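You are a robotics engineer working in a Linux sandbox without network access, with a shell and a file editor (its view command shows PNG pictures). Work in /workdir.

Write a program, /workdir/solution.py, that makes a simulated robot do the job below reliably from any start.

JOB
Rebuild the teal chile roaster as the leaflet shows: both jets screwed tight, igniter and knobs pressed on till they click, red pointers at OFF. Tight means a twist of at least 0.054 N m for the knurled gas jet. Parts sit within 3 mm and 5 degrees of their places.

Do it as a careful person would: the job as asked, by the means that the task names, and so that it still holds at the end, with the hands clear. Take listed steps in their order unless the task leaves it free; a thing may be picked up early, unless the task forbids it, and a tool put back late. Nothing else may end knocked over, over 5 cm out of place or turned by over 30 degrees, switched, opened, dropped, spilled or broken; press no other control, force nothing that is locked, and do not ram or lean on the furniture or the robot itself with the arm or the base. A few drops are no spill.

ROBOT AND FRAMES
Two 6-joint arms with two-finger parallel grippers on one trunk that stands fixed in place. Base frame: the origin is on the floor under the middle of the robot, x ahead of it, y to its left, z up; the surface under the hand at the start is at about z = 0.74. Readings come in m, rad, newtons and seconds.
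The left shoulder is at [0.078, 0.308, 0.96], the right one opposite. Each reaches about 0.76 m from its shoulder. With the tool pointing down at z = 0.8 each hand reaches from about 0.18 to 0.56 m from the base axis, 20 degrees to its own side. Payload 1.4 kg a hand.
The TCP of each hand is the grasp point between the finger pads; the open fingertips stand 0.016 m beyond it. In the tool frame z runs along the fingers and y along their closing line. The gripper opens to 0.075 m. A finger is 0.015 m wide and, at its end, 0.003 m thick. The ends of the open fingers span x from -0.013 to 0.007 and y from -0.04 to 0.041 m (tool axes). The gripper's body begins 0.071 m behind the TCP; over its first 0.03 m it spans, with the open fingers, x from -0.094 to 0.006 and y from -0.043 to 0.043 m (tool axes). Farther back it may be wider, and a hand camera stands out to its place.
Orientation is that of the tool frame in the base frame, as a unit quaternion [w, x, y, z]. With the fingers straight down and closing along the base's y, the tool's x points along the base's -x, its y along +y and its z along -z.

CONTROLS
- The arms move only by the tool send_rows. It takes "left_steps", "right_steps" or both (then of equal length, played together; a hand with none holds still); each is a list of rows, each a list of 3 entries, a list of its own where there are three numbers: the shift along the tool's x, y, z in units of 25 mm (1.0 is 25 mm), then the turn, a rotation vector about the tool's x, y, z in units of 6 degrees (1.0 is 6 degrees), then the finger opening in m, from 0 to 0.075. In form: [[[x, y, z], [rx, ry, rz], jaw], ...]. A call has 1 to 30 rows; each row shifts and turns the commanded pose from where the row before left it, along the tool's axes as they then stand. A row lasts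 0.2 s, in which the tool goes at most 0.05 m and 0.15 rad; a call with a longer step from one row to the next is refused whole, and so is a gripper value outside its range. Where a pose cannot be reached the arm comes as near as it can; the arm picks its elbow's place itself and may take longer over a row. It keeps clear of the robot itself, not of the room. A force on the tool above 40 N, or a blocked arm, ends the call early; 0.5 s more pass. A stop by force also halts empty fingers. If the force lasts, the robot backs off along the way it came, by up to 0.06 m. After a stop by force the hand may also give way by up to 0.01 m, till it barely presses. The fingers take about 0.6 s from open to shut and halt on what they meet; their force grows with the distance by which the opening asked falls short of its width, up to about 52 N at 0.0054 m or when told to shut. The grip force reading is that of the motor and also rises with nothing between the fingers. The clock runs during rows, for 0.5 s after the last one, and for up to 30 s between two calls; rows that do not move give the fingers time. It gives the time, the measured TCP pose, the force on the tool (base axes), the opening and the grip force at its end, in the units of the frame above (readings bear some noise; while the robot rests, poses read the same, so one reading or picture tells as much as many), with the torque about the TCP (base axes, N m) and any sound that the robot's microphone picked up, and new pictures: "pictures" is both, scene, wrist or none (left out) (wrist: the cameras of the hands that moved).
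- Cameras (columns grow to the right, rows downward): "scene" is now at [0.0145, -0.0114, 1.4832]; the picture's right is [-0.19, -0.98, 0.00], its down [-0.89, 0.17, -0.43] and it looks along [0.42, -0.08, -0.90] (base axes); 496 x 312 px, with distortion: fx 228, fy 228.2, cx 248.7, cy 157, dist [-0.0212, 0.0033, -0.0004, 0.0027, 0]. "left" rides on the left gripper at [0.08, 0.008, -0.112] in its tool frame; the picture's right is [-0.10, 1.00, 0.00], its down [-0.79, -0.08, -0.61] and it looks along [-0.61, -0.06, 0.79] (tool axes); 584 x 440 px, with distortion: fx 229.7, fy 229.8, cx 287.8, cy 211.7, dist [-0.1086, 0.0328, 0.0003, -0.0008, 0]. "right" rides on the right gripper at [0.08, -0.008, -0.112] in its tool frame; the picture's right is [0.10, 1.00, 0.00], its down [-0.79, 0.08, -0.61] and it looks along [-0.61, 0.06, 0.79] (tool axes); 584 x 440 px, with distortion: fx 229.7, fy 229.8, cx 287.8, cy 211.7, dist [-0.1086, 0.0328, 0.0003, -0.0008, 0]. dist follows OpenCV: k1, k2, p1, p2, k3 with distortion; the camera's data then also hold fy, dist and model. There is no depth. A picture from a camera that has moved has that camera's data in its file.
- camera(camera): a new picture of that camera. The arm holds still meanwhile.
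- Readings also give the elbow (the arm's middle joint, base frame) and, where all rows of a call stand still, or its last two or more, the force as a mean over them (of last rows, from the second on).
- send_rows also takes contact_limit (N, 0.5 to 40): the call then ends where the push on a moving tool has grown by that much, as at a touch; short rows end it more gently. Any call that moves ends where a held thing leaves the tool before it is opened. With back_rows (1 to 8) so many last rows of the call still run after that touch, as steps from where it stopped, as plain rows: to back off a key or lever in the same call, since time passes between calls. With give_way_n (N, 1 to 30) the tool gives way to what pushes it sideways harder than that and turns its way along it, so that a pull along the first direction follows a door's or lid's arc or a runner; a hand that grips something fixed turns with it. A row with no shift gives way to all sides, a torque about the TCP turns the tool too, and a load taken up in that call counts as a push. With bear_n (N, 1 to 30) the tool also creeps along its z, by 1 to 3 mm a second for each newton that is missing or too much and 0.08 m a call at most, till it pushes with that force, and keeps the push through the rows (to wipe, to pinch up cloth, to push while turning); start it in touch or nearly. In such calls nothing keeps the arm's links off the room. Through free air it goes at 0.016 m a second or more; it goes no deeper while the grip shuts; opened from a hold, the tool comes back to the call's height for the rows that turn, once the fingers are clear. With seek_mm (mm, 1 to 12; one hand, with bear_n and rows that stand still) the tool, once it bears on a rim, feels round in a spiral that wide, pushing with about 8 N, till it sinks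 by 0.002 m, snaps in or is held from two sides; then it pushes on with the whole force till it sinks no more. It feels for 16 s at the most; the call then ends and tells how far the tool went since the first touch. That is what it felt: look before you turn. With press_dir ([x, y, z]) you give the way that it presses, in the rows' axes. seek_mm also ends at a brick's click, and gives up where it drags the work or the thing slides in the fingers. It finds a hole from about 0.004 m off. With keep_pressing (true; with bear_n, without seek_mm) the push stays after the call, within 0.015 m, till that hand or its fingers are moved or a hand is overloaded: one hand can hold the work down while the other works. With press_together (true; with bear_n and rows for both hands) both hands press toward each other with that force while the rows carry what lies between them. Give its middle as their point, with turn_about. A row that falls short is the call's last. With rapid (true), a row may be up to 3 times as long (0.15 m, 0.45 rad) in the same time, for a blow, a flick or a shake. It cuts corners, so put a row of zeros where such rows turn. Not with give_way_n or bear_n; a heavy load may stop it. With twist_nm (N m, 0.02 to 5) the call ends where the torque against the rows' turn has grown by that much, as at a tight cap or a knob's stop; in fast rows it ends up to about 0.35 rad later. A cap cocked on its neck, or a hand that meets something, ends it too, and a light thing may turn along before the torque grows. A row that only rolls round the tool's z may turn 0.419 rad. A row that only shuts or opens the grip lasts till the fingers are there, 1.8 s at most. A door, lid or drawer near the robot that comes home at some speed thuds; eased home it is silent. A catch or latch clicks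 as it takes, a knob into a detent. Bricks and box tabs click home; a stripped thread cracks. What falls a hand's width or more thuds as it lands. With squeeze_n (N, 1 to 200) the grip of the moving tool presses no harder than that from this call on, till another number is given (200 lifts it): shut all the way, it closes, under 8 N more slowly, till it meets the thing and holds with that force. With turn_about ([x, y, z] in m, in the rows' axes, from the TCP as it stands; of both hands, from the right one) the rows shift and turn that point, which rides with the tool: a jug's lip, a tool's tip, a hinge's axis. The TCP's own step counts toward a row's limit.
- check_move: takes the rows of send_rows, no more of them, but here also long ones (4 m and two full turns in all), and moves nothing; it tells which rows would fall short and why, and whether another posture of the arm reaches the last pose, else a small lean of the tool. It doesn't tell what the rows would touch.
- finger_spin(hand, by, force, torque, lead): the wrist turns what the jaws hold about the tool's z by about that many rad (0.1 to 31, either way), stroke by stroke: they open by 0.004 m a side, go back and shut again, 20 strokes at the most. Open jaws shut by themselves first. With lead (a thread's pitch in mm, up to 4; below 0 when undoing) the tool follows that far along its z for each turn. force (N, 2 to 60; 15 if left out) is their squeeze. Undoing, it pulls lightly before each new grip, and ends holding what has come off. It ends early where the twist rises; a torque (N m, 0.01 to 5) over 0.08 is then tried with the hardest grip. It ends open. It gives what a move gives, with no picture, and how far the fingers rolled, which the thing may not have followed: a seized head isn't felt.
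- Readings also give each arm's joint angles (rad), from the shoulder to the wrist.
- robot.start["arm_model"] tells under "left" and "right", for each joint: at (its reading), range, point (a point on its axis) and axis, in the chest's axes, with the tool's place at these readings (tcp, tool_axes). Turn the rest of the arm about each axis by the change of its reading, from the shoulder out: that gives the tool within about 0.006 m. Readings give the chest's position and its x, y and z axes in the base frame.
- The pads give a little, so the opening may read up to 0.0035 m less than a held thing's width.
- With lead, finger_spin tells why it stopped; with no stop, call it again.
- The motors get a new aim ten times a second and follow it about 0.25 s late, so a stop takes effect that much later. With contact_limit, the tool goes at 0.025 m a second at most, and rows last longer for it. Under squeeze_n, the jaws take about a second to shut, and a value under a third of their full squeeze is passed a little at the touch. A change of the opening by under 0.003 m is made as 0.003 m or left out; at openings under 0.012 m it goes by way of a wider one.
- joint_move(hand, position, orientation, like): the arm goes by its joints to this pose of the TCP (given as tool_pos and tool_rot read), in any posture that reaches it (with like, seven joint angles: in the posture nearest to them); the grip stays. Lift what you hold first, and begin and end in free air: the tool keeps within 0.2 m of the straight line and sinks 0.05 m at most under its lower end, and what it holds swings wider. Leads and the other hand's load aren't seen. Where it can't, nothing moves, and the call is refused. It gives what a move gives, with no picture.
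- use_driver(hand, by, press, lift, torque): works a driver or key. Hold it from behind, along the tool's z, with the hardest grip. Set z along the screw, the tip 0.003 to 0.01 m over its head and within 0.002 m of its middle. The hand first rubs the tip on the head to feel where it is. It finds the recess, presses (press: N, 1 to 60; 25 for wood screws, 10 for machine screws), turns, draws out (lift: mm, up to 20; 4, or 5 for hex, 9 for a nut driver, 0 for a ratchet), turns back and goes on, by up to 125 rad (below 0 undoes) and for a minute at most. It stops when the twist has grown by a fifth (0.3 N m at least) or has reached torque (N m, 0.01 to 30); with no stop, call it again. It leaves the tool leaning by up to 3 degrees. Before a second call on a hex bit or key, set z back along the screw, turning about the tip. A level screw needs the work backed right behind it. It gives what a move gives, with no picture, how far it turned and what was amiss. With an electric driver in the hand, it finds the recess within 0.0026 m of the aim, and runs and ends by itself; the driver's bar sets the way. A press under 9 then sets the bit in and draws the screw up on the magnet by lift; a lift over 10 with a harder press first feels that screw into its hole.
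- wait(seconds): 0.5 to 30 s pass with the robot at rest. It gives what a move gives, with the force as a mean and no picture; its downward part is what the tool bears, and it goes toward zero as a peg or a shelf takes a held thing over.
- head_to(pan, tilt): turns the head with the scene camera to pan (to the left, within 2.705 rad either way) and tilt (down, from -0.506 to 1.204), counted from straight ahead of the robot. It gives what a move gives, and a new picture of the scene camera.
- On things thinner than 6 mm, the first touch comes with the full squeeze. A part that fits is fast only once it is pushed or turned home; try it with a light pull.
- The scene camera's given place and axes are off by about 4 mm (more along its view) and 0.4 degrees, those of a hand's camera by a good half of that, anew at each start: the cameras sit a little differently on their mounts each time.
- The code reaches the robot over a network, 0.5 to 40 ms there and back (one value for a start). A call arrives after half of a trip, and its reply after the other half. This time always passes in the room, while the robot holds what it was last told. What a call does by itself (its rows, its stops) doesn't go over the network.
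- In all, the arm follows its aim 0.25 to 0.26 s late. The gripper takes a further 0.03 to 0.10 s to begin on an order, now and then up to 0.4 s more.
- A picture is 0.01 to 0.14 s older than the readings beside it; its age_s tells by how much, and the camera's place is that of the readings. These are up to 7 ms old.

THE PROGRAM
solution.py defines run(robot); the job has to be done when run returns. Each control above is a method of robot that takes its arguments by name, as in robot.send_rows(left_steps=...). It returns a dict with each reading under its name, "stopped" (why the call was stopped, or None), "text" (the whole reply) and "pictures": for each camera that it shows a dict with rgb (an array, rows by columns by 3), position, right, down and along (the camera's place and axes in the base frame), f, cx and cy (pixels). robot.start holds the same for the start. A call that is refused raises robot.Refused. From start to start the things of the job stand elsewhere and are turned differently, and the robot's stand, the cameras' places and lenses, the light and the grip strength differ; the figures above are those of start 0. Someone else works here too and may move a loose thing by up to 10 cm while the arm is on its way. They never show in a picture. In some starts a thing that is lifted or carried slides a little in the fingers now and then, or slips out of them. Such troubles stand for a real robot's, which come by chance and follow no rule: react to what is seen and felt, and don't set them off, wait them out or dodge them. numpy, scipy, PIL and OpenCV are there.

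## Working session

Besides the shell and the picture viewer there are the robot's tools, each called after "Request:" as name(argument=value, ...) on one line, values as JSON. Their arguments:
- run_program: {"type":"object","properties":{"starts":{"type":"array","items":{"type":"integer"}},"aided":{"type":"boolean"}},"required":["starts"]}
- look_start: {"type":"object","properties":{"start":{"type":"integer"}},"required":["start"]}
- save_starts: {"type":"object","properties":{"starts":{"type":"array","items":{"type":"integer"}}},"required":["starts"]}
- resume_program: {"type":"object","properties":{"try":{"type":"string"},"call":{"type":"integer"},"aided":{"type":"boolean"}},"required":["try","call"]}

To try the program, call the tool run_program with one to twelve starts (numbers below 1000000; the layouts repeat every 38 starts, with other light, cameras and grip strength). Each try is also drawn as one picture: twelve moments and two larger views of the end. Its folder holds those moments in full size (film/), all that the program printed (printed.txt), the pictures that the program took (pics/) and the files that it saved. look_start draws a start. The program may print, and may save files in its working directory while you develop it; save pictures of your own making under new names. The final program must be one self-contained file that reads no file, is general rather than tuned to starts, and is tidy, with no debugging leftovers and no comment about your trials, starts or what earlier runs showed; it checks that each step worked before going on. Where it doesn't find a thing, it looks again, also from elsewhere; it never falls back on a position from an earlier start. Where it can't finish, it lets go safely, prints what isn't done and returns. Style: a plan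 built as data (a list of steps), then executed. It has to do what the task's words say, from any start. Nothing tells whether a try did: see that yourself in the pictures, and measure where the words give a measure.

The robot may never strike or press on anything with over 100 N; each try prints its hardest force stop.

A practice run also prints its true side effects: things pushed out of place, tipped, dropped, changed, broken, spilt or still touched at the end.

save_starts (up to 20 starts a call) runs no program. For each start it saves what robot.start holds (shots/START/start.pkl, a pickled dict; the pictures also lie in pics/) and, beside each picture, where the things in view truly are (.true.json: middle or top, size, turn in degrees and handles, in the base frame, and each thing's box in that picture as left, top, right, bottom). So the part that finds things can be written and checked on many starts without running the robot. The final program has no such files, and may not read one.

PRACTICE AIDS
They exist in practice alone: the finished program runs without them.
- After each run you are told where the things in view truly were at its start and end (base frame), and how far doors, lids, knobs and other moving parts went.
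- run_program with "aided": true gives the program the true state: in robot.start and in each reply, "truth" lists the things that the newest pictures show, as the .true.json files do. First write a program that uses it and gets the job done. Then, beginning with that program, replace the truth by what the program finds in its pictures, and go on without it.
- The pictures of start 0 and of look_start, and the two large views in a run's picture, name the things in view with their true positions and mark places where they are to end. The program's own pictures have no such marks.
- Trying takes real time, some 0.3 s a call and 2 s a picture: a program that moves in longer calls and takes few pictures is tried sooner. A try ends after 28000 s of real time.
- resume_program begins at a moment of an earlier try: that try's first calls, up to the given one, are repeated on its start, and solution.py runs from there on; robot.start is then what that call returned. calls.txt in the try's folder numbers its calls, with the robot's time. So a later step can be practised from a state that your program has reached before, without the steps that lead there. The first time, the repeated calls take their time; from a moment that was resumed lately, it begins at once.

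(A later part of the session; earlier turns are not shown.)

```bash
cd /workdir; cat tools/lg.py; cat tools/h_q.py; cat tools/build.py; cat tools/dr.py
```

```text
import sys,glob,re
# lg.py run [start] [level] [from] [to]
run=int(sys.argv[1]); start=sys.argv[2] if len(sys.argv)>2 else '*'; level=int(sys.argv[3]) if len(sys.argv)>3 else 0
lo=int(sys.argv[4]) if len(sys.argv)>4 else 0; hi=int(sys.argv[5]) if len(sys.argv)>5 else 10**9
for f in sorted(glob.glob(f'/workdir/runs/{run:03d}_start{start}/log.txt')):
    print('#####',f.split('/')[-2]); L=open(f).read().split('\n'); row=''
    for i,l in enumerate(L):
        m=re.match(r'#(\d+) t(\d+) +(.*)',l)
        if not m:
            if l: print(l[:200])
            continue
        n,t,x=int(m[1]),m[2],m[3]
        if not lo<=n<=hi: continue
        if level>=1:
            if level==1 and (re.match(r'sight (stand|board)|stock|push|reached|station .* True',x) or (x.startswith('sight') and float(re.search(r's(\d\.\d+)',x)[1])>=0.5) or (x.startswith('screw') and 'screw' in L[i+1] and 'screw' in L[min(i+2,len(L)-1)] and 'screw' in L[min(i+3,len(L)-1)])): continue
            if level==1: x=re.sub(r'^((?:load|inspect|again) [a-z ]+?) \([^)]*\)',r'\1',x)
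            print(f'#{n}',re.sub(r'  +',' ',x)[:190]); continue
        w=x.split()
        if x.startswith('====='):
            if w[1] in('screw','press'): row+=' '+w[1].upper(); continue
            if row: print(row)
            row=f'#{n} t{t} '+(' '.join(w[-7:-4]) if w[1]=='seat_part' else w[1])+':'
        elif x.startswith('TROUBLE'): row+=f' !!#{n}[{x[8:70]}]'
        elif x.startswith('route'): row+=' %s%.0f'%(w[2][0].upper(),float(w[1]))
        elif x.startswith('station') and w[2]=='False': row+=' via'
        elif x.startswith('lowered'): row+=' d'+re.search(r'\) (\S+)',x)[1][:-1]
        elif x.startswith(('load','inspect')): row+=' '+x[0]+re.search(r' s\d?(\.\d+)',x)[1]
        elif x.startswith('verdict'): row+=(' T' if w[1]==w[2] else ' WRONG-'+w[1])+re.sub(r'\[ +','[',re.sub(r'  +',' ',x[x.index('['):]))
        elif x.startswith('confirm'): row+=' '+re.sub(r'\[ +','[',re.sub(r'  +',' ',x[8:]))
        elif x.startswith('screw') and not 'screw' in L[i+1].split()[2:3]: row+=' %.0f/%s'%(float(w[1]),w[2])
        elif x.startswith('push') and w[-1]=='1': row+=' '+w[1]+'N'
        elif 'out of reach' in x and x.startswith('**'):
            if 'OOR' not in row[-12:]: row+=f' #{n}OOR'
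        elif 'arm was blocked' in x and x.startswith('**'): row+=f' #{n}BLK'
        elif x.startswith('**') and 'heard: snap' not in x or x.startswith('REFUSED'): row+=f' #{n}<{x[3:70]}>'
        elif x.startswith('end'): row+=f' END t{t} '+x[4:]
    if row: print(row)
import sys; sys.path.insert(0,'/workdir/tools')
from dr import *
GROUPS={0:[0,1,2],1:[3,4,5,6,7],2:[8,9,10,12,14]}
STARTS={27:0,32:0,11:0,5:0,1:1,14:1,22:1,33:1,24:2,8:2,37:2,9:2}
def run(robot):
    core.PATIENCE=6; OVERRULE[0]=False; CAP[0]=330
    inject({k:1 for k in KINDS},os.getcwd())
    go(robot,steps(GROUPS[STARTS[int(os.getcwd().split('start')[-1])]]))
import glob,sys
src=''.join(open(f).read() for f in sorted(glob.glob('/workdir/src/*.py')))
open('/workdir/tools/core.py','w').write(src)
if 'final' in sys.argv: open('/workdir/solution.py','w').write(src.rstrip()+'\n')
print(src.count('\n'),'lines')
"""logging harness around core.run for practice runs"""
import sys; sys.path.insert(0,'/workdir/tools')
from dv import *
import dv, core, traceback
LOG=[None]; BENCH=[None]; T0=time.time()
def say(*a):
    print(f'#{REC[0].n} t{REC[0].t:.0f}',*a,file=LOG[0],flush=True)
DEADLINE=[1e9]; CAP=[None]
class Overtime(Exception): pass
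class Rec2(Rec):
    def __getattr__(s,name):
        if name.startswith('_'): raise AttributeError(name)
        if name=='Refused': return s._r.Refused
        def f(**k):
            if s.t>DEADLINE[0]: DEADLINE[0]=1e9; raise Overtime()
            try: r=getattr(s._r,name)(**k)
            except s._r.Refused as e: s.n+=1; say('REFUSED',name,str(e)[:300]); raise
            s.n+=1; s.log.append((name,{a:b for a,b in k.items() if 'steps' not in a},{a:b for a,b in r.items() if a not in('pictures','text')})); s.t=r.get('time_s',s.t)
            if r.get('truth') is not None and r.get('pictures'): s.truth=r['truth']
            extra=' | '.join(l for l in r['text'].split('\n') if l.strip() and not l.startswith(('left_','right_','chest','time_s','head pan','left joints','right joints','stops so far')))
            if extra and name not in('camera','head_to') or r.get('stopped'): say('   **',name,extra[:300])
            return r
        return f
NAMES={getattr(core,v).name:k for k,v in KINDNAMES.items()}
def middle(kind): return np.r_[(36,0) if kind is SCREEN else ((kind.surface.min(0)+kind.surface.max(0))/2)[:2],HEIGHT[kind.name]/2]
def versus(kind,pose):
    c=carry(pose,middle(kind)); ts=[t for t in REC[0].truth if t['name']==NAMES[kind.name]]
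    if not ts: return ''
    t=min(ts,key=lambda t:norm(1000*np.array(t['centre'])-c)); p=1000*np.array(t['centre'])
    out='| err %s'%(c-p)
    R=[x for x in REC[0].truth if x['name']=='chile roaster']
    if R:
        R=true_roaster(R); l=carry(inv(R),p)
        if abs(l[0]+32)<150 and abs(l[1])<130: out+=' rel %s true %s'%(carry(inv(BENCH[0].roaster),c)-l,l-(0,0,middle(kind)[2]))
    out+=' tilt %.0f'%t['tilt']
    if kind.symmetry!=ROUND: out+=' dyaw %.1f'%wrap(yaw_of(pose)-yaw_of(part_pose(t)),180)
    return out
def show(x):
    return fmt(x) if isinstance(x,np.ndarray) and x.shape==(4,4) else fmtw(x) if isinstance(x,np.ndarray) and x.shape==(6,) else '%.2f'%x if isinstance(x,float) else x
PICS={}
def keep(tag,shot,pose):
    rec=REC[0]
    if id(shot.rgb) not in PICS: PICS[id(shot.rgb)]=(shot.rgb,cv2.imencode('.jpg',shot.rgb,[cv2.IMWRITE_JPEG_QUALITY,97,cv2.IMWRITE_JPEG_SAMPLING_FACTOR,cv2.IMWRITE_JPEG_SAMPLING_FACTOR_444])[1])
    rec.notes.append(dict(tag=tag,n=rec.n,jpg=PICS[id(shot.rgb)][1],pic=dict(f=shot.focal[0],fy=shot.focal[1],cx=shot.centre[0],cy=shot.centre[1],dist=shot.dist),cam=shot.pose.copy(),
        bodies=[(shape_name(s),p) for s,p in shot.bodies],pose=pose,truth=rec.truth,roaster=BENCH[0].roaster,width=[a.width for a in BENCH[0].arms]))
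    for k in list(PICS)[:-3]: del PICS[k]
def shape_name(s):
    if s is CAMERA_BODY: return 'camera'
    for m in (*KINDS,*LANDMARKS):
        if m.shape is s: return m.name
    return next(w for w in range(-5,82) if hand_shape(w) is s)
def named(n): return CAMERA_BODY if n=='camera' else hand_shape(n) if isinstance(n,int) else next(m for m in (*KINDS,*LANDMARKS) if m.name==n).shape
def reshot(n): return Shot(dict(n['pic'],rgb=cv2.imdecode(n['jpg'],1)),n['cam'],[(named(s),p) for s,p in n['bodies']])
def _note(tag,*a):
    if len(a)>=3 and isinstance(a[2],Fit):
        shot,model,fit=a[:3]
        if fit.pose is None: return say(tag,'none')
        if tag.startswith('sight') and (fit.count<60 or (model is not ROASTER and fit.score<0.42)): return
        if tag.startswith('stock') and fit.score<0.3: return
        extra=versus(model,fit.pose) if isinstance(model,Kind) else ''
        R=[x for x in REC[0].truth if x['name']=='chile roaster']
        if model is ROASTER and R: extra='| err '+fmtw(twist(BENCH[0].roaster,true_roaster(R)))
        say(tag,*([] if tag.startswith('sight') else [fmt(fit.pose)]),'s%.2f n%d'%(fit.score,fit.count),*map(show,a[3:]),extra); keep(tag,shot,fit.pose)
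    elif tag=='study':
        shots,kind,merit,pose=a; say('study',kind.name,fmt(pose),'%.2f'%merit,versus(kind,pose))
        for sh in shots: keep('study '+kind.name,sh,pose)
    elif tag in('poised','lowered'):
        b,arm,station,x=a; say(tag,fmtw(twist(inv(b.roaster)@arm.pose@arm.held,station)),show(x),'w%.1f'%arm.width,'bend %.2f'%arm.q[2])
    else: say(tag,*map(show,a))
core.note=_note
_Bench=core.Bench
def go(robot,body=None,state=None):
    LOG[0]=open('log.txt','w')
    class B(_Bench):
        def __new__(cls,r):
            if state:
                b=pickle.load(open(glob.glob('/workdir/runs/'+state)[0],'rb')); b.robot._r=robot; REC[0]=b.robot
            else: b=_Bench(r)
            BENCH[0]=b; return b
    REC[0]=Rec2(robot); core.Bench=B
    persist=core.persist
    def logged(bench,work,*a):
        say('=====',work.__name__,*[s.name for s in a],'real %.0f cpu %.0f'%(time.time()-T0,time.process_time())); DEADLINE[0]=REC[0].t+CAP[0] if CAP[0] else 1e9; return persist(bench,work,*a)
    core.persist=logged
    try:
        if body: body(B(REC[0]))
        else: core.run(REC[0])
    except Exception: traceback.print_exc(); traceback.print_exc(file=LOG[0])
    finally:
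        say('end real %.0f cpu %.0f'%(time.time()-T0,time.process_time())); pickle.dump(REC[0].notes,open('notes.pkl','wb')); pickle.dump(REC[0].log[1:],open('log.pkl','wb'))
HEIGHT={'gas jet':16,'igniter':32,'burner body':43,'large flame ring':14,'large flame cover':12,'small flame ring':14,'small flame cover':14,'pan support':77,'gas knob':28,'roasting screen':36}
def truly(step):
    k=step.kind; m=middle(k).copy(); m[2]=HEIGHT[k.name]/2; R=[x for x in REC[0].truth if x['name']=='chile roaster']
    ts=[t for t in REC[0].truth if t['name']==NAMES[k.name]]
    if not R or not ts: return None
    offs=[(carry(inv(true_roaster(R)),1000*np.array(t['centre']))-carry(step.seat,m),t['tilt']) for t in ts]
    return min(offs,key=lambda o:norm(o[0]))
_confirm=core.confirm
OVERRULE=[False]
def confirm2(bench,arm,step,part):
    try: _confirm(bench,arm,step,part); ok=True
    except Trouble as e: ok=False; err=e
    t=truly(step)
    if t is not None:
        good=norm(t[0][:2])<3.3 and abs(t[0][2])<2.5 and t[1]<5
        say('verdict',ok,good,t[0],t[1])
        if good and not ok and OVERRULE[0]:
            if part in bench.loose: bench.loose.remove(part)
            bench.fitted.append(step); return
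    if not ok: raise err
core.confirm=confirm2
def steps(ks):
    def body(b):
        for work in (get_bearings,bring_roaster,Bench.survey_parts): core.persist(b,work)
        for k in ks:
            try:
                core.persist(b,seat_part,PLAN[k])
                if PLAN[k].fasten: core.persist(b,PLAN[k].fasten,PLAN[k])
            except (Trouble,Overtime) as e:
                say('TROUBLE GIVEN UP',repr(e))
                if isinstance(e,Overtime): core.recover(b,e)
                try: core.persist(b,stand_back)
                except (Trouble,Overtime) as e: say('TROUBLE STUCK',repr(e)); return
                if 2<k<8 or k<2:
                    pass
        core.persist(b,stand_back)
    return body
# injected drops
DROP=[None]; import random
def inject(chance,seed):
    rng=random.Random(seed); pick=core.pick; done=set(); plain=Rec2.__getattr__
    def pick2(bench,route):
        key=len(bench.fitted); close=core.close_on
        def close2(*a):
            r=close(*a)
            if key not in done and rng.random()<chance.get(route.kind,0.6): DROP[0]=[route.arm,rng.randint(4,25)]
            done.add(key); return r
        core.close_on=close2
        try: pick(bench,route)
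        finally: core.close_on=close
    core.pick=pick2
    def send_rows(s,**k):
        call=plain(s,'send_rows'); d=DROP[0]
        if d and not d[0].load: DROP[0]=d=None
        if not d or d[0].side+'_steps' not in k: return call(**k)
        arm=d[0]; key=arm.side+'_steps'; rows=k[key]
        if len(rows)<=d[1]: d[1]-=len(rows); return call(**k)
        DROP[0]=None; n=min(d[1],26); still=[[0,0,0],[0,0,0]]; jaw=min(0.075,(arm.width+14)/1000)
        r=call(**{key:rows[:n]+[[*row[:2],jaw] for row in (rows[n:n+2]+[still,still,still])[:3]]})
        say('INJECTED',arm.load.kind.name,fmt(arm.pose),'->',np.array(r[arm.side+'_tool_pos'])*1000)
        r=call(**{key:[[*still,0.0]]})
        with suppress(s.Refused): r=plain(s,'joint_move')(hand=arm.side,position=r[arm.side+'_tool_pos'],orientation=r[arm.side+'_tool_rot'],like=r[arm.side+'_joint angles'])
        return dict(r,stopped='the held thing left the tool (injected)')
    Rec2.send_rows=send_rows
_stock=core.Bench.take_stock
def stock2(self,arm,shot):
    if any(self.traces.values()):
        keep('search',shot,np.eye(4)); REC[0].notes[-1]['missing']=[k.name for k in KINDS if self.missing(k)]
        for k in KINDS:
            if self.missing(k):
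                known=[carry(p,middle(k)) for s,p in self.bodies() if s is k.shape]
                for t in REC[0].truth:
                    if t['name']==NAMES[k.name] and all(norm(1000*np.array(t['centre'])-c)>15 for c in known): say('missing',k.name,'truly',1000*np.array(t['centre']),t['yaw'],t['tilt'])
    return _stock(self,arm,shot)
core.Bench.take_stock=stock2
```

```bash
cd /workdir; python tools/lg.py 53 '*' 0
```

```text
##### 053_start1
#0 t0 get_bearings:
#12 t24 bring_roaster: #79OOR
#88 t134 survey_parts:
#102 t171 over the jets: L110 !!#112[the fingers did not close on the part] L127 via !!#128[the left arm stopped: the held thing left the tool (injected)] L120 via l.42 d-0.1 L0 l.83 d-0.0 i.86 i.82 [-0.2 -0.7 -0.3] 0.40 -0.28 T[-0.6 -0.6 0.5] 0
#184 t329 large flame ring: L30 #195<send_rows heard: thud> !!#197[the left arm stopped: the held thing left the tool (injected)] L11 l.94 d2.0 i.86 i.78 [-0.4 -0.2 0.3] 0.13 -0.06 T[-0.6 -0.6 0. ] 0
#233 t417 large flame cover: L0 !!#247[the left arm stopped: the held thing left the tool (injected)] L0 l.73 d-0.6 i.83 i.85 [-1.1 -0.8 -0.2] 0.29 -0.11 T[-1.6 -0.5 0. ] 0
#279 t502 small flame ring: L11 !!#291[the left arm stopped: the held thing left the tool (injected)] L25 !!#320[the small flame ring is not where it was] L35 !!#337[the small flame ring is not where it was] L48 !!#346[something is in the fingers' way] L75 l.64 d1.4 i.83 i.90 [0.6 -0.5 0.5] 2.59 -0.06 WRONG-True[0.4 -0.7 0. ] 180
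#379 t685 small flame cover: L0 !!#390[the left arm stopped: the held thing left the tool (injected)] R0 !!#435[the small flame cover is not where it was] !!#486[no small flame cover is to be found] L20 l.52 d3.3 d2.5 i.81 i.72 [0.3 -0.8 -1.1] 0.82 0.11 T[0.5 -0.7 0. ] 0
#543 t965 stand_back: END t969 real 1705 cpu 119
##### 053_start11
#0 t0 get_bearings:
#12 t24 bring_roaster: #76OOR
#95 t141 survey_parts:
#108 t169 left gas jet: R0 !!#121[the right arm stopped: the held thing left the tool (injected)] R0 l.84 d1.1 i.83 i.59 [0.6 -0.3 -1.2] 2.43 -0.63 T[-0. -0.7 0. ] 0 SCREW 1129/0.19
#259 t425 right gas jet: R0 !!#274[the right arm stopped: the held thing left the tool (injected)] L0 l.68 d3.5 d3.3 d3.7 d3.5 d3.8 d3.8 d3.8 l.68 d-3.1 i.54 i.63 [7.3 7.7 -3.7] 1.36 -0.32 i.59 i.49 [8.2 7.8 -4.7] 1.71 -0.05 T[9.5 8.4 -4. ] 90 !!#382[the gas jet does not sit right] L0 l.69 d1.7 i.58 i.85 [0.3 0.2 3.8] 2.08 0.53 i.55 i.55 [-0.1 0. 4.2] 1.94 0.05 T[1. 0.8 4. ] 90 !!#416[the gas jet does not sit right] L0 l.89 !!#435[GIVEN UP Overtime()]
#437 t758 stand_back: l.96 d-1.4
#448 t779 in the igniter: R386 R52 via l.58 d-0.7 R24 l.28 !!#515[the roaster is not where it was] l.33 d7.0 d6.6 d-0.5 i.97 i.53 [0.4 -1. -0.3] 1.51 -0.11 T[1.3 -0.6 0. ] 0 PRESS 16N
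#575 t1050 stand_back: END t1055 real 2078 cpu 65
##### 053_start14
#0 t0 get_bearings:
#13 t27 bring_roaster: #71OOR
#94 t148 survey_parts:
#108 t179 over the jets: L16 !!#122[the left arm stopped: the held thing left the tool (injected)] L15 l.67 d-0.7 i.71 i.65 [0.4 0.9 -0.7] 0.14 0.22 T[0.4 0.8 0.5] 0
#160 t273 large flame ring: L21 #170<send_rows heard: thud> !!#172[the left arm stopped: the held thing left the tool (injected)] L0 l.84 d-0.7 i.91 i.87 [-0.7 0. 0.1] 0.55 0.14 T[-0.6 -0.1 0. ] 0
#205 t356 large flame cover: L0 #214<send_rows heard: thud> !!#216[the left arm stopped: the held thing left the tool (injected)] L1 !!#225[the large flame cover is not where it was] L2 l.68 d-0.8 i.73 i.87 [0.3 -0.5 -0.5] 0.35 0.05 T[0.4 -0.2 0. ] 0
#253 t440 small flame ring: L1 !!#266[the left arm stopped: the held thing left the tool (injected)] L1 l.72 d-1.3 i.93 i.88 [0. 1.1 -0.1] 0.76 0.09 T[0.4 0.8 0. ] 0
#299 t513 small flame cover: L0 #309<send_rows heard: thud> !!#311[the left arm stopped: the held thing left the tool (injected)] L0 l.86 d-0.0 i.79 i.77 [0. -0.2 -0.9] 2.03 -0.38 T[1.4 -0.2 0. ] 0
#348 t601 stand_back: END t605 real 1058 cpu 37
##### 053_start22
#0 t0 get_bearings:
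#12 t24 bring_roaster: #69OOR
#86 t127 survey_parts:
#99 t153 over the jets: L71 #108<send_rows heard: thud> !!#110[the left arm stopped: the held thing left the tool (injected)] L16 l.67 d-0.7 i.80 i.77 [0.7 -0.9 -0.1] 0.14 -0.63 T[0.5 -0.3 0.5] 0
#148 t254 large flame ring: L22 !!#159[the left arm stopped: the held thing left the tool (injected)] L1 via l.87 d-2.5 L0 via l.76 d-2.8 L0 l.73 d0.5 i.90 i.85 [0.9 -0.4 0.3] 0.44 0.02 T[0.5 -0.3 0. ] 0
#233 t423 large flame cover: L0 #266<send_rows heard: thud> !!#268[the left arm stopped: the held thing left the tool (injected)] L2 l.66 d-0.2 i.85 i.86 [-0. 0.6 -0.8] 0.88 0.04 T[0.4 0.7 0. ] 0
#302 t560 small flame ring: L4 #316<send_rows heard: thud> !!#318[the left arm stopped: the held thing left the tool (injected)] L10 l.86 d-1.4 i.89 i.83 [1.1 1. 0.5] 1.60 -0.15 T[1.4 0.8 0. ] 0
#349 t641 small flame cover: L9 #360<send_rows heard: thud> !!#362[the left arm stopped: the held thing left the tool (injected)] L8 l.76 d0.5 i.81 i.70 [0.9 0. -1.3] 1.06 0.12 T[0.6 -0.3 0. ] 0
#400 t735 stand_back: END t739 real 1364 cpu 45
##### 053_start24
#0 t0 get_bearings:
#14 t32 bring_roaster: #29BLK #69OOR
#93 t149 survey_parts:
#106 t179 left pan support: R34 via !!#118[the right arm stopped: the held thing left the tool (injected)] R34 via #136<check_move every row is in reach> l.89 d17.0 d17.0 d1.2 R4 #181<check_move every row is in reach> l.86 d16.3 d16.0 d0.9 i.42 i.94 [0.8 -1. -0.9] 0.50 -0.13 T[-0.6 -1.1 -0.5] 0
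#216 t398 right pan support: R1 #225<send_rows heard: thud> !!#227[the right arm stopped: the held thing left the tool (injected)] R5 #246<check_move every row is in reach> l.89 d1.7 i.65 i.63 [0.1 -1.7 -1.2] 0.92 -0.43 T[-1.7 0.9 -0.5] 0
#267 t497 left pan support: R2 #277<send_rows heard: thud> !!#279[the right arm stopped: the held thing left the tool (injected)] R1203 !!#285[the pan support lies where no hand can take it] R1203 !!#290[the pan support lies where no hand can take it] R1203 !!#295[the pan support lies where no hand can take it] R1203 !!#300[the pan support lies where no hand can take it] R1203 !!#305[the pan support lies where no hand can take it] !!#305[GIVEN UP Trouble('the pan support lies where no hand can take ]
#305 t556 stand_back:
#306 t562 the left knob: L0 l.70 d2.5 i.76 i.78 [-0.9 -0.4 1.1] 1.47 0.71 T[2. -0.9 0. ] 0 PRESS 20N
#358 t657 on the supports: R17 #368<send_rows heard: thud> !!#370[the right arm stopped: the held thing left the tool (injected)] R15 l.53 #396<check_move every row is in reach> l.70 d0.0 i.21 i.33 i.18 i.32 T[-40.1 5.3 -31.5] 23 !!#424[the roasting screen does not sit right] R3 l.50 #439<check_move every row is in reach> l.68 d0.0 i.21 i.29 i.15 i.19 T[-45.4 -3.2 -32.5] 23 !!#466[the roasting screen does not sit right] R3 l.64 #480<check_move every row is in reach> l.68 d0.0 i.21 i.32 i.17 i.27 T[-47.5 -2.4 -33.5] 23 !!#510[the roasting screen does not sit right] R3 !!#516[the roasting screen is not where it was] R0 !!#526[the fingers did not close on the part] !!#526[GIVEN UP Trouble('the fingers did not close on the part')]
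#526 t986 stand_back:
#527 t989 stand_back: END t989 real 1818 cpu 113
##### 053_start27
#0 t0 get_bearings:
#14 t31 bring_roaster: #73OOR
#96 t157 survey_parts:
#110 t187 left gas jet: R1 !!#128[the right arm stopped: the held thing left the tool (injected)] R1 l.69 d6.2 d6.2 d5.9 d6.1 d6.2 d6.4 d1.5 i.89 i.77 [-0.2 -0.1 -0.3] 2.79 -0.07 T[1. -0.9 0. ] 0 SCREW 1105/0.15
#322 t582 right gas jet: R5 !!#330[something is in the fingers' way] L10 !!#350[something is in the fingers' way] R10 !!#378[the right arm stopped: the held thing left the tool (injected)] R2 l.76 d-1.4 i.96 i.83 [-0.4 -0.2 -0.3] 3.07 -0.47 T[0.8 -0.3 0. ] 0 SCREW 1081/0.20
#519 t942 in the igniter: R67 via #538<send_rows heard: thud> !!#540[the right arm stopped: the held thing left the tool (injected)] R24 l.17 !!#570[the roaster is not where it was] l.22 d6.1 d5.8 d-1.5 i.95 i.42 [0.8 -0.4 0.4] 1.78 -0.29 T[1.4 0.1 0. ] 0 PRESS 16N
#627 t1162 stand_back: END t1167 real 2121 cpu 71
##### 053_start32
#0 t0 get_bearings:
#14 t31 bring_roaster: #77OOR
#96 t154 survey_parts:
#110 t187 left gas jet: R4 !!#114[the gas jet is not where it was] R4 !!#140[the right arm stopped: the held thing left the tool (injected)] L1 l.87 d-1.0 i.82 i.71 [0.2 0.1 -0.7] 2.47 0.17 T[0.2 -0.8 0. ] 0 SCREW 1113/0.20
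#293 t504 right gas jet: R0 !!#306[the right arm stopped: the held thing left the tool (injected)] R0 l.81 d0.7 i.90 i.00 [-0.1 -0.3 0. ] 1.36 0.21 T[-0.2 -0.5 0. ] 0 SCREW 1113/0.25
#455 t783 in the igniter: R365 R60 via !!#492[the right arm stopped: the held thing left the tool (injected)] R24 l.36 !!#521[the roaster is not where it was] l.34 d10.5 d10.3 d2.6 i.98 i.68 [-0.1 -0.1 0.1] 0.89 -0.01 T[1.1 0.4 0. ] 0 PRESS 20N
#579 t1036 stand_back: END t1041 real 2066 cpu 71
##### 053_start33
#0 t0 get_bearings:
#13 t26 bring_roaster:
#62 t102 survey_parts:
#76 t133 over the jets: L22 !!#88[the left arm stopped: the held thing left the tool (injected)] L2 l.60 d0.0 i.72 i.80 [-0.7 1.1 -0. ] 0.65 0.55 T[-0.7 0.4 0.5] 0
#126 t230 large flame ring: L24 #136<send_rows heard: thud> !!#138[the left arm stopped: the held thing left the tool (injected)] L16 l.91 d0.9 i.97 i.92 [0.2 1.2 0.1] 0.69 0.32 T[0.3 1.4 0. ] 0
#172 t315 large flame cover: L0 !!#182[the left arm stopped: the held thing left the tool (injected)] L0 l.71 d0.5 i.80 i.73 [0.8 0.3 0.8] 0.49 -0.18 T[1.4 -0.6 0. ] 0
#215 t386 small flame ring: L3 !!#227[the left arm stopped: the held thing left the tool (injected)] !!#283[no small flame ring is to be found] !!#343[no small flame ring is to be found] !!#389[GIVEN UP Overtime()]
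#389 t718 stand_back:
#389 t718 small flame cover: L0 l.79 d0.3 i.90 i.78 [0.4 -0.1 3. ] 7.44 -2.36 T[-0.6 -0.6 -1. ] 0
#415 t764 stand_back: END t768 real 1329 cpu 64
##### 053_start37
#0 t0 get_bearings:
#13 t28 bring_roaster: #74OOR
#93 t143 survey_parts:
#107 t173 left pan support: R30 via !!#122[the right arm stopped: the held thing left the tool (injected)] via #128<check_move every row is in reach> l.28 d26.5 d24.8 d23.2 d20.7 d17.9 d18.5 d18.8 #185<check_move every row is in reach> l.27 d19.3 d20.4 d20.5 d23.0 d20.6 d21.3 d21.2 d21.2 d21.7 #256<check_move every row is in reach> #263<send_rows stopped in row 3 (right hand): the force on the tool pass> !!#263[the right arm stopped: stopped in row 3 (right hand): the forc] via #266<send_rows stopped in row 21 (right hand): the held thing left the t> !!#266[the right arm stopped: stopped in row 21 (right hand): the hel] !!#271[GIVEN UP Overtime()]
#271 t505 stand_back:
#272 t508 right pan support: R0 !!#279[the pan support is not where it was] !!#330[no pan support is to be found] R95 !!#342[the pan support is not where it was] R95 !!#355[the pan support is not where it was] R95 !!#368[the pan support is not where it was] R95 !!#381[the pan support is not where it was] !!#381[GIVEN UP Trouble('the pan support is not where it was')]
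#381 t756 stand_back:
#382 t761 left pan support: R92 !!#393[the pan support is not where it was] R92 !!#406[the pan support is not where it was] R92 !!#419[the pan support is not where it was] R92 !!#432[the pan support is not where it was] !!#492[no pan support is to be found] !!#518[GIVEN UP Overtime()]
#520 t1095 stand_back:
#521 t1100 the left knob: L0 l.36 !!#532[the roaster is not where it was] !!#547[the roaster is not in sight] l.37 !!#552[the roaster is not where it was] !!#567[the roaster is not in sight] l.35 !!#572[the roaster is not where it was] !!#587[the roaster is not in sight] !!#587[GIVEN UP Trouble('the roaster is not in sight')]
#587 t1215 stand_back: l.56 d1.1
#602 t1247 on the supports: R30 l.50 #615<check_move every row is in reach> l.54 !!#619[the roaster is not where it was] !!#634[the roaster is not in sight] l.44 #640<check_move every row is in reach> l.53 !!#644[the roaster is not where it was] !!#659[the roaster is not in sight] l.41 #665<check_move every row is in reach> l.55 !!#669[the roaster is not where it was] !!#684[the roaster is not in sight] !!#684[GIVEN UP Trouble('the roaster is not in sight')]
#684 t1391 stand_back: l.42 #688<check_move every row is in reach> d0.0
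#703 t1435 stand_back: END t1435 real 2562 cpu 214
##### 053_start5
#0 t0 get_bearings:
#14 t30 bring_roaster:
#80 t119 survey_parts:
#93 t148 left gas jet: R0 l.83 !!#108[the right arm stopped: the held thing left the tool (injected)] L0 l.65 d3.5 d3.4 d3.6 d2.9 d3.2 d3.2 d3.3 l.64 d3.3 d0.1 i.52 i.33 [2.1 8.7 -3.3] 0.98 0.08 i.60 i.65 [6.8 7.8 -2.7] 0.90 0.01 T[11.9 7.7 -4. ] 142 !!#218[the gas jet does not sit right] R6 !!#224[the gas jet is not where it was] R4 l.75 d4.3 !!#263[GIVEN UP Overtime()]
#265 t483 stand_back: l.58 d-1.0
#279 t512 right gas jet: R0 l.79 d-0.1 i.97 i.87 [-0.5 -0.1 -0.5] 1.47 0.68 T[0.4 0.1 0. ] 0 SCREW 1105/0.23
#407 t723 in the igniter: R0 #415<send_rows heard: thud> !!#417[the right arm stopped: the held thing left the tool (injected)] R753 R24 l.71 d-2.3 i.98 i.50 [0.1 -0.7 -0.2] 1.07 0.16 T[1.2 -0.5 0. ] 0 PRESS 16N
#507 t922 stand_back: END t927 real 1722 cpu 72
##### 053_start8
#0 t0 get_bearings:
#12 t24 bring_roaster: #96OOR
#121 t186 survey_parts:
#135 t213 left pan support: R32 via #148<check_move left hand would fall short: row 18, 19, 20, 21, 22, 23, > #149<check_move left hand would fall short: row 18, 19, 20, 21, 22, 23, > #150<check_move left hand would fall short: row 27, 28, 29, 30 (row 27: > #151<check_move left hand would fall short: row 20, 21, 22, 23, 24, 25, > #152<check_move left hand would fall short: row 27, 28, 29, 30 (row 27: > #153<check_move every row is in reach> l.91 !!#160[the right arm stopped: the held thing left the tool (injected)] via #166<check_move left hand would fall short: row 18, 19, 20, 21, 22, 23, > #167<check_move left hand would fall short: row 19, 20, 21, 22, 23, 24, > #168<check_move left hand would fall short: row 20, 21, 22, 23, 24, 25, > #169<check_move every row is in reach> l.57 d7.8 L0 #197<check_move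 every row is in reach> l.79 d18.0 d5.3 i.87 i.96 [0.5 0.6 -2. ] 0.57 0.65 T[-1.3 -0.4 -0.5] 0
#221 t375 right pan support: R40 via !!#234[the right arm stopped: the held thing left the tool (injected)] via #240<check_move left hand would fall short: row 17, 18, 19, 20, 21, 22, > #241<check_move left hand would fall short: row 17, 18, 19, 20, 21, 22, > #242<check_move left hand would fall short: row 27, 29, 30 (row 27: the > #243<check_move left hand would fall short: row 19, 20, 21, 22, 23, 24, > #244<check_move every row is in reach> l.24 d25.8 d24.7 d23.7 d24.0 d23.6 d23.8 d23.6 #301<check_move left hand would fall short: row 18, 19, 20, 21, 22, 23, > #302<check_move left hand would fall short: row 19, 20, 21, 22, 23, 24, > #303<check_move every row is in reach> l.23 d24.6 d24.5 d24.2 d24.6 d24.2 d7.8 L7 #369<check_move every row is in reach> l.22 d7.2 i.19 i.18 !!#390[GIVEN UP Overtime()]
#392 t711 stand_back:
#393 t714 left pan support: R28 #405<send_rows stopped in row 24 (right hand): the held thing left the t> !!#405[the right arm stopped: stopped in row 24 (right hand): the hel] R27 #424<check_move every row is in reach> l.30 d23.0 d22.5 d22.5 d22.1 d21.9 d21.5 d21.6 #481<check_move every row is in reach> l.26 d22.1 d21.7 d22.1 d21.6 d22.2 d21.5 d22.1 d22.2 d21.8 #551<check_move every row is in reach> l.54 !!#555[GIVEN UP Overtime()]
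#557 t1052 stand_back: #561<check_move every row is in reach> l.48 d26.7 d26.7 d26.2 d25.9 d26.0 d26.1 d25.7 #619<check_move every row is in reach> l.19 d24.6 d24.5 d24.5 d24.2 d24.1 d23.9 d23.4 d23.7 d23.6
#689 t1329 the left knob: L2 l.82 d2.2 i.78 i.88 [-0.1 -0.8 1.2] 0.67 -0.73 T[2. -1.4 0. ] 0 PRESS 16N
#735 t1408 on the supports: R332 !!#735[the roasting screen lies where no hand can take it] R329 !!#741[the roasting screen lies where no hand can take it] R329 !!#746[the roasting screen lies where no hand can take it] R329 !!#751[the roasting screen lies where no hand can take it] R329 !!#756[the roasting screen lies where no hand can take it] R329 !!#761[the roasting screen lies where no hand can take it] !!#761[GIVEN UP Trouble('the roasting screen lies where no hand can t]
#761 t1450 stand_back:
#762 t1458 stand_back: END t1458 real 3070 cpu 63
##### 053_start9
#0 t0 get_bearings:
#13 t27 bring_roaster:
#57 t93 survey_parts:
#71 t125 left pan support: R5 !!#85[the right arm stopped: the held thing left the tool (injected)] R5 #104<check_move left hand would fall short: row 17, 18, 19, 20, 21, 22, > #105<check_move left hand would fall short: row 17, 18, 19, 20, 21, 22, > #106<check_move left hand would fall short: row 18, 19, 20, 21, 22, 23, > #107<check_move left hand would fall short: row 21, 22, 23, 24, 25, 26, > #108<check_move left hand would fall short: row 22, 23, 24, 25, 26, 27, > #109<check_move left hand would fall short: row 22, 23, 24, 25, 26, 27, > #110<check_move left hand would fall short: row 17, 18, 19, 20, 21, 22, > #111<check_move every row is in reach> l.97 d3.1 i.84 i.98 [-0.1 -0.4 -0.7] 0.86 -0.05 T[-0.8 -0.6 -0.5] 0
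#134 t230 right pan support: R0 !!#144[the right arm stopped: the held thing left the tool (injected)] #150<check_move every row is in reach> l.37 d29.1 d28.4 d28.2 d28.5 d28.4 d28.1 d28.0 #207<check_move every row is in reach> l.40 !!#211[the pan support has turned in the fingers] #217<check_move every row is in reach> l.27 d45.0 d49.5 d46.1 d46.3 d45.6 d46.7 d43.1 #274<check_move every row is in reach> l.21 d47.0 d46.3 d42.4 !!#299[GIVEN UP Overtime()]
#301 t564 stand_back: #305<check_move left hand would fall short: row 25 (row 25: the arm woul> #306<check_move every row is in reach> l.38 d11.9 d12.5 d12.5 d12.4 d12.2 d12.3 d12.3 #373<check_move left hand would fall short: row 24, 25 (row 24: the arm > #374<check_move every row is in reach> d11.8 d11.5 d11.6 d11.8 d11.5 d11.9 d11.6 d11.7 d11.6
#454 t881 left pan support: R1 !!#457[the pan support is not where it was] R1 #473<check_move every row is in reach> l.34 d-5.2 i.33 i.22 i.14 i.33 T[28. -21.8 -1.5] 102 !!#500[the pan support does not sit right] R5 #519<check_move every row is in reach> l.74 d20.3 d18.4 d1.0 i.80 i.90 [1. 0.6 -1.1] 0.55 0.30 T[0.5 -1.6 -0.5] 0
#555 t1067 the left knob: L15 #565<send_rows heard: thud> !!#567[the left arm stopped: the held thing left the tool (injected)] L17 l.74 d1.4 i.86 i.93 [-0.2 0. 0.7] 0.90 -4.32 i.97 i.98 [-0.1 0.1 1. ] 0.60 -4.88 WRONG-False[1.2 -2. 0. ] 0 !!#607[the gas knob does not sit right] R2 l.70 d0.2 i.84 i.66 [0.2 0.2 0.4] 0.76 -1.85 T[1.2 -2. 0. ] 0 PRESS 20N
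#657 t1244 on the supports: R57 !!#660[the roasting screen is not where it was] R66 via !!#678[the right arm stopped: the held thing left the tool (injected)] R75 !!#717[the screen's handle can't be made out] R85 !!#723[the screen's handle can't be made out] R137 !!#728[the screen's handle can't be made out] R135 !!#733[the screen's handle can't be made out] !!#733[GIVEN UP Trouble("the screen's handle can't be made out")]
#733 t1429 stand_back:
#734 t1437 stand_back: END t1437 real 2778 cpu 100
```

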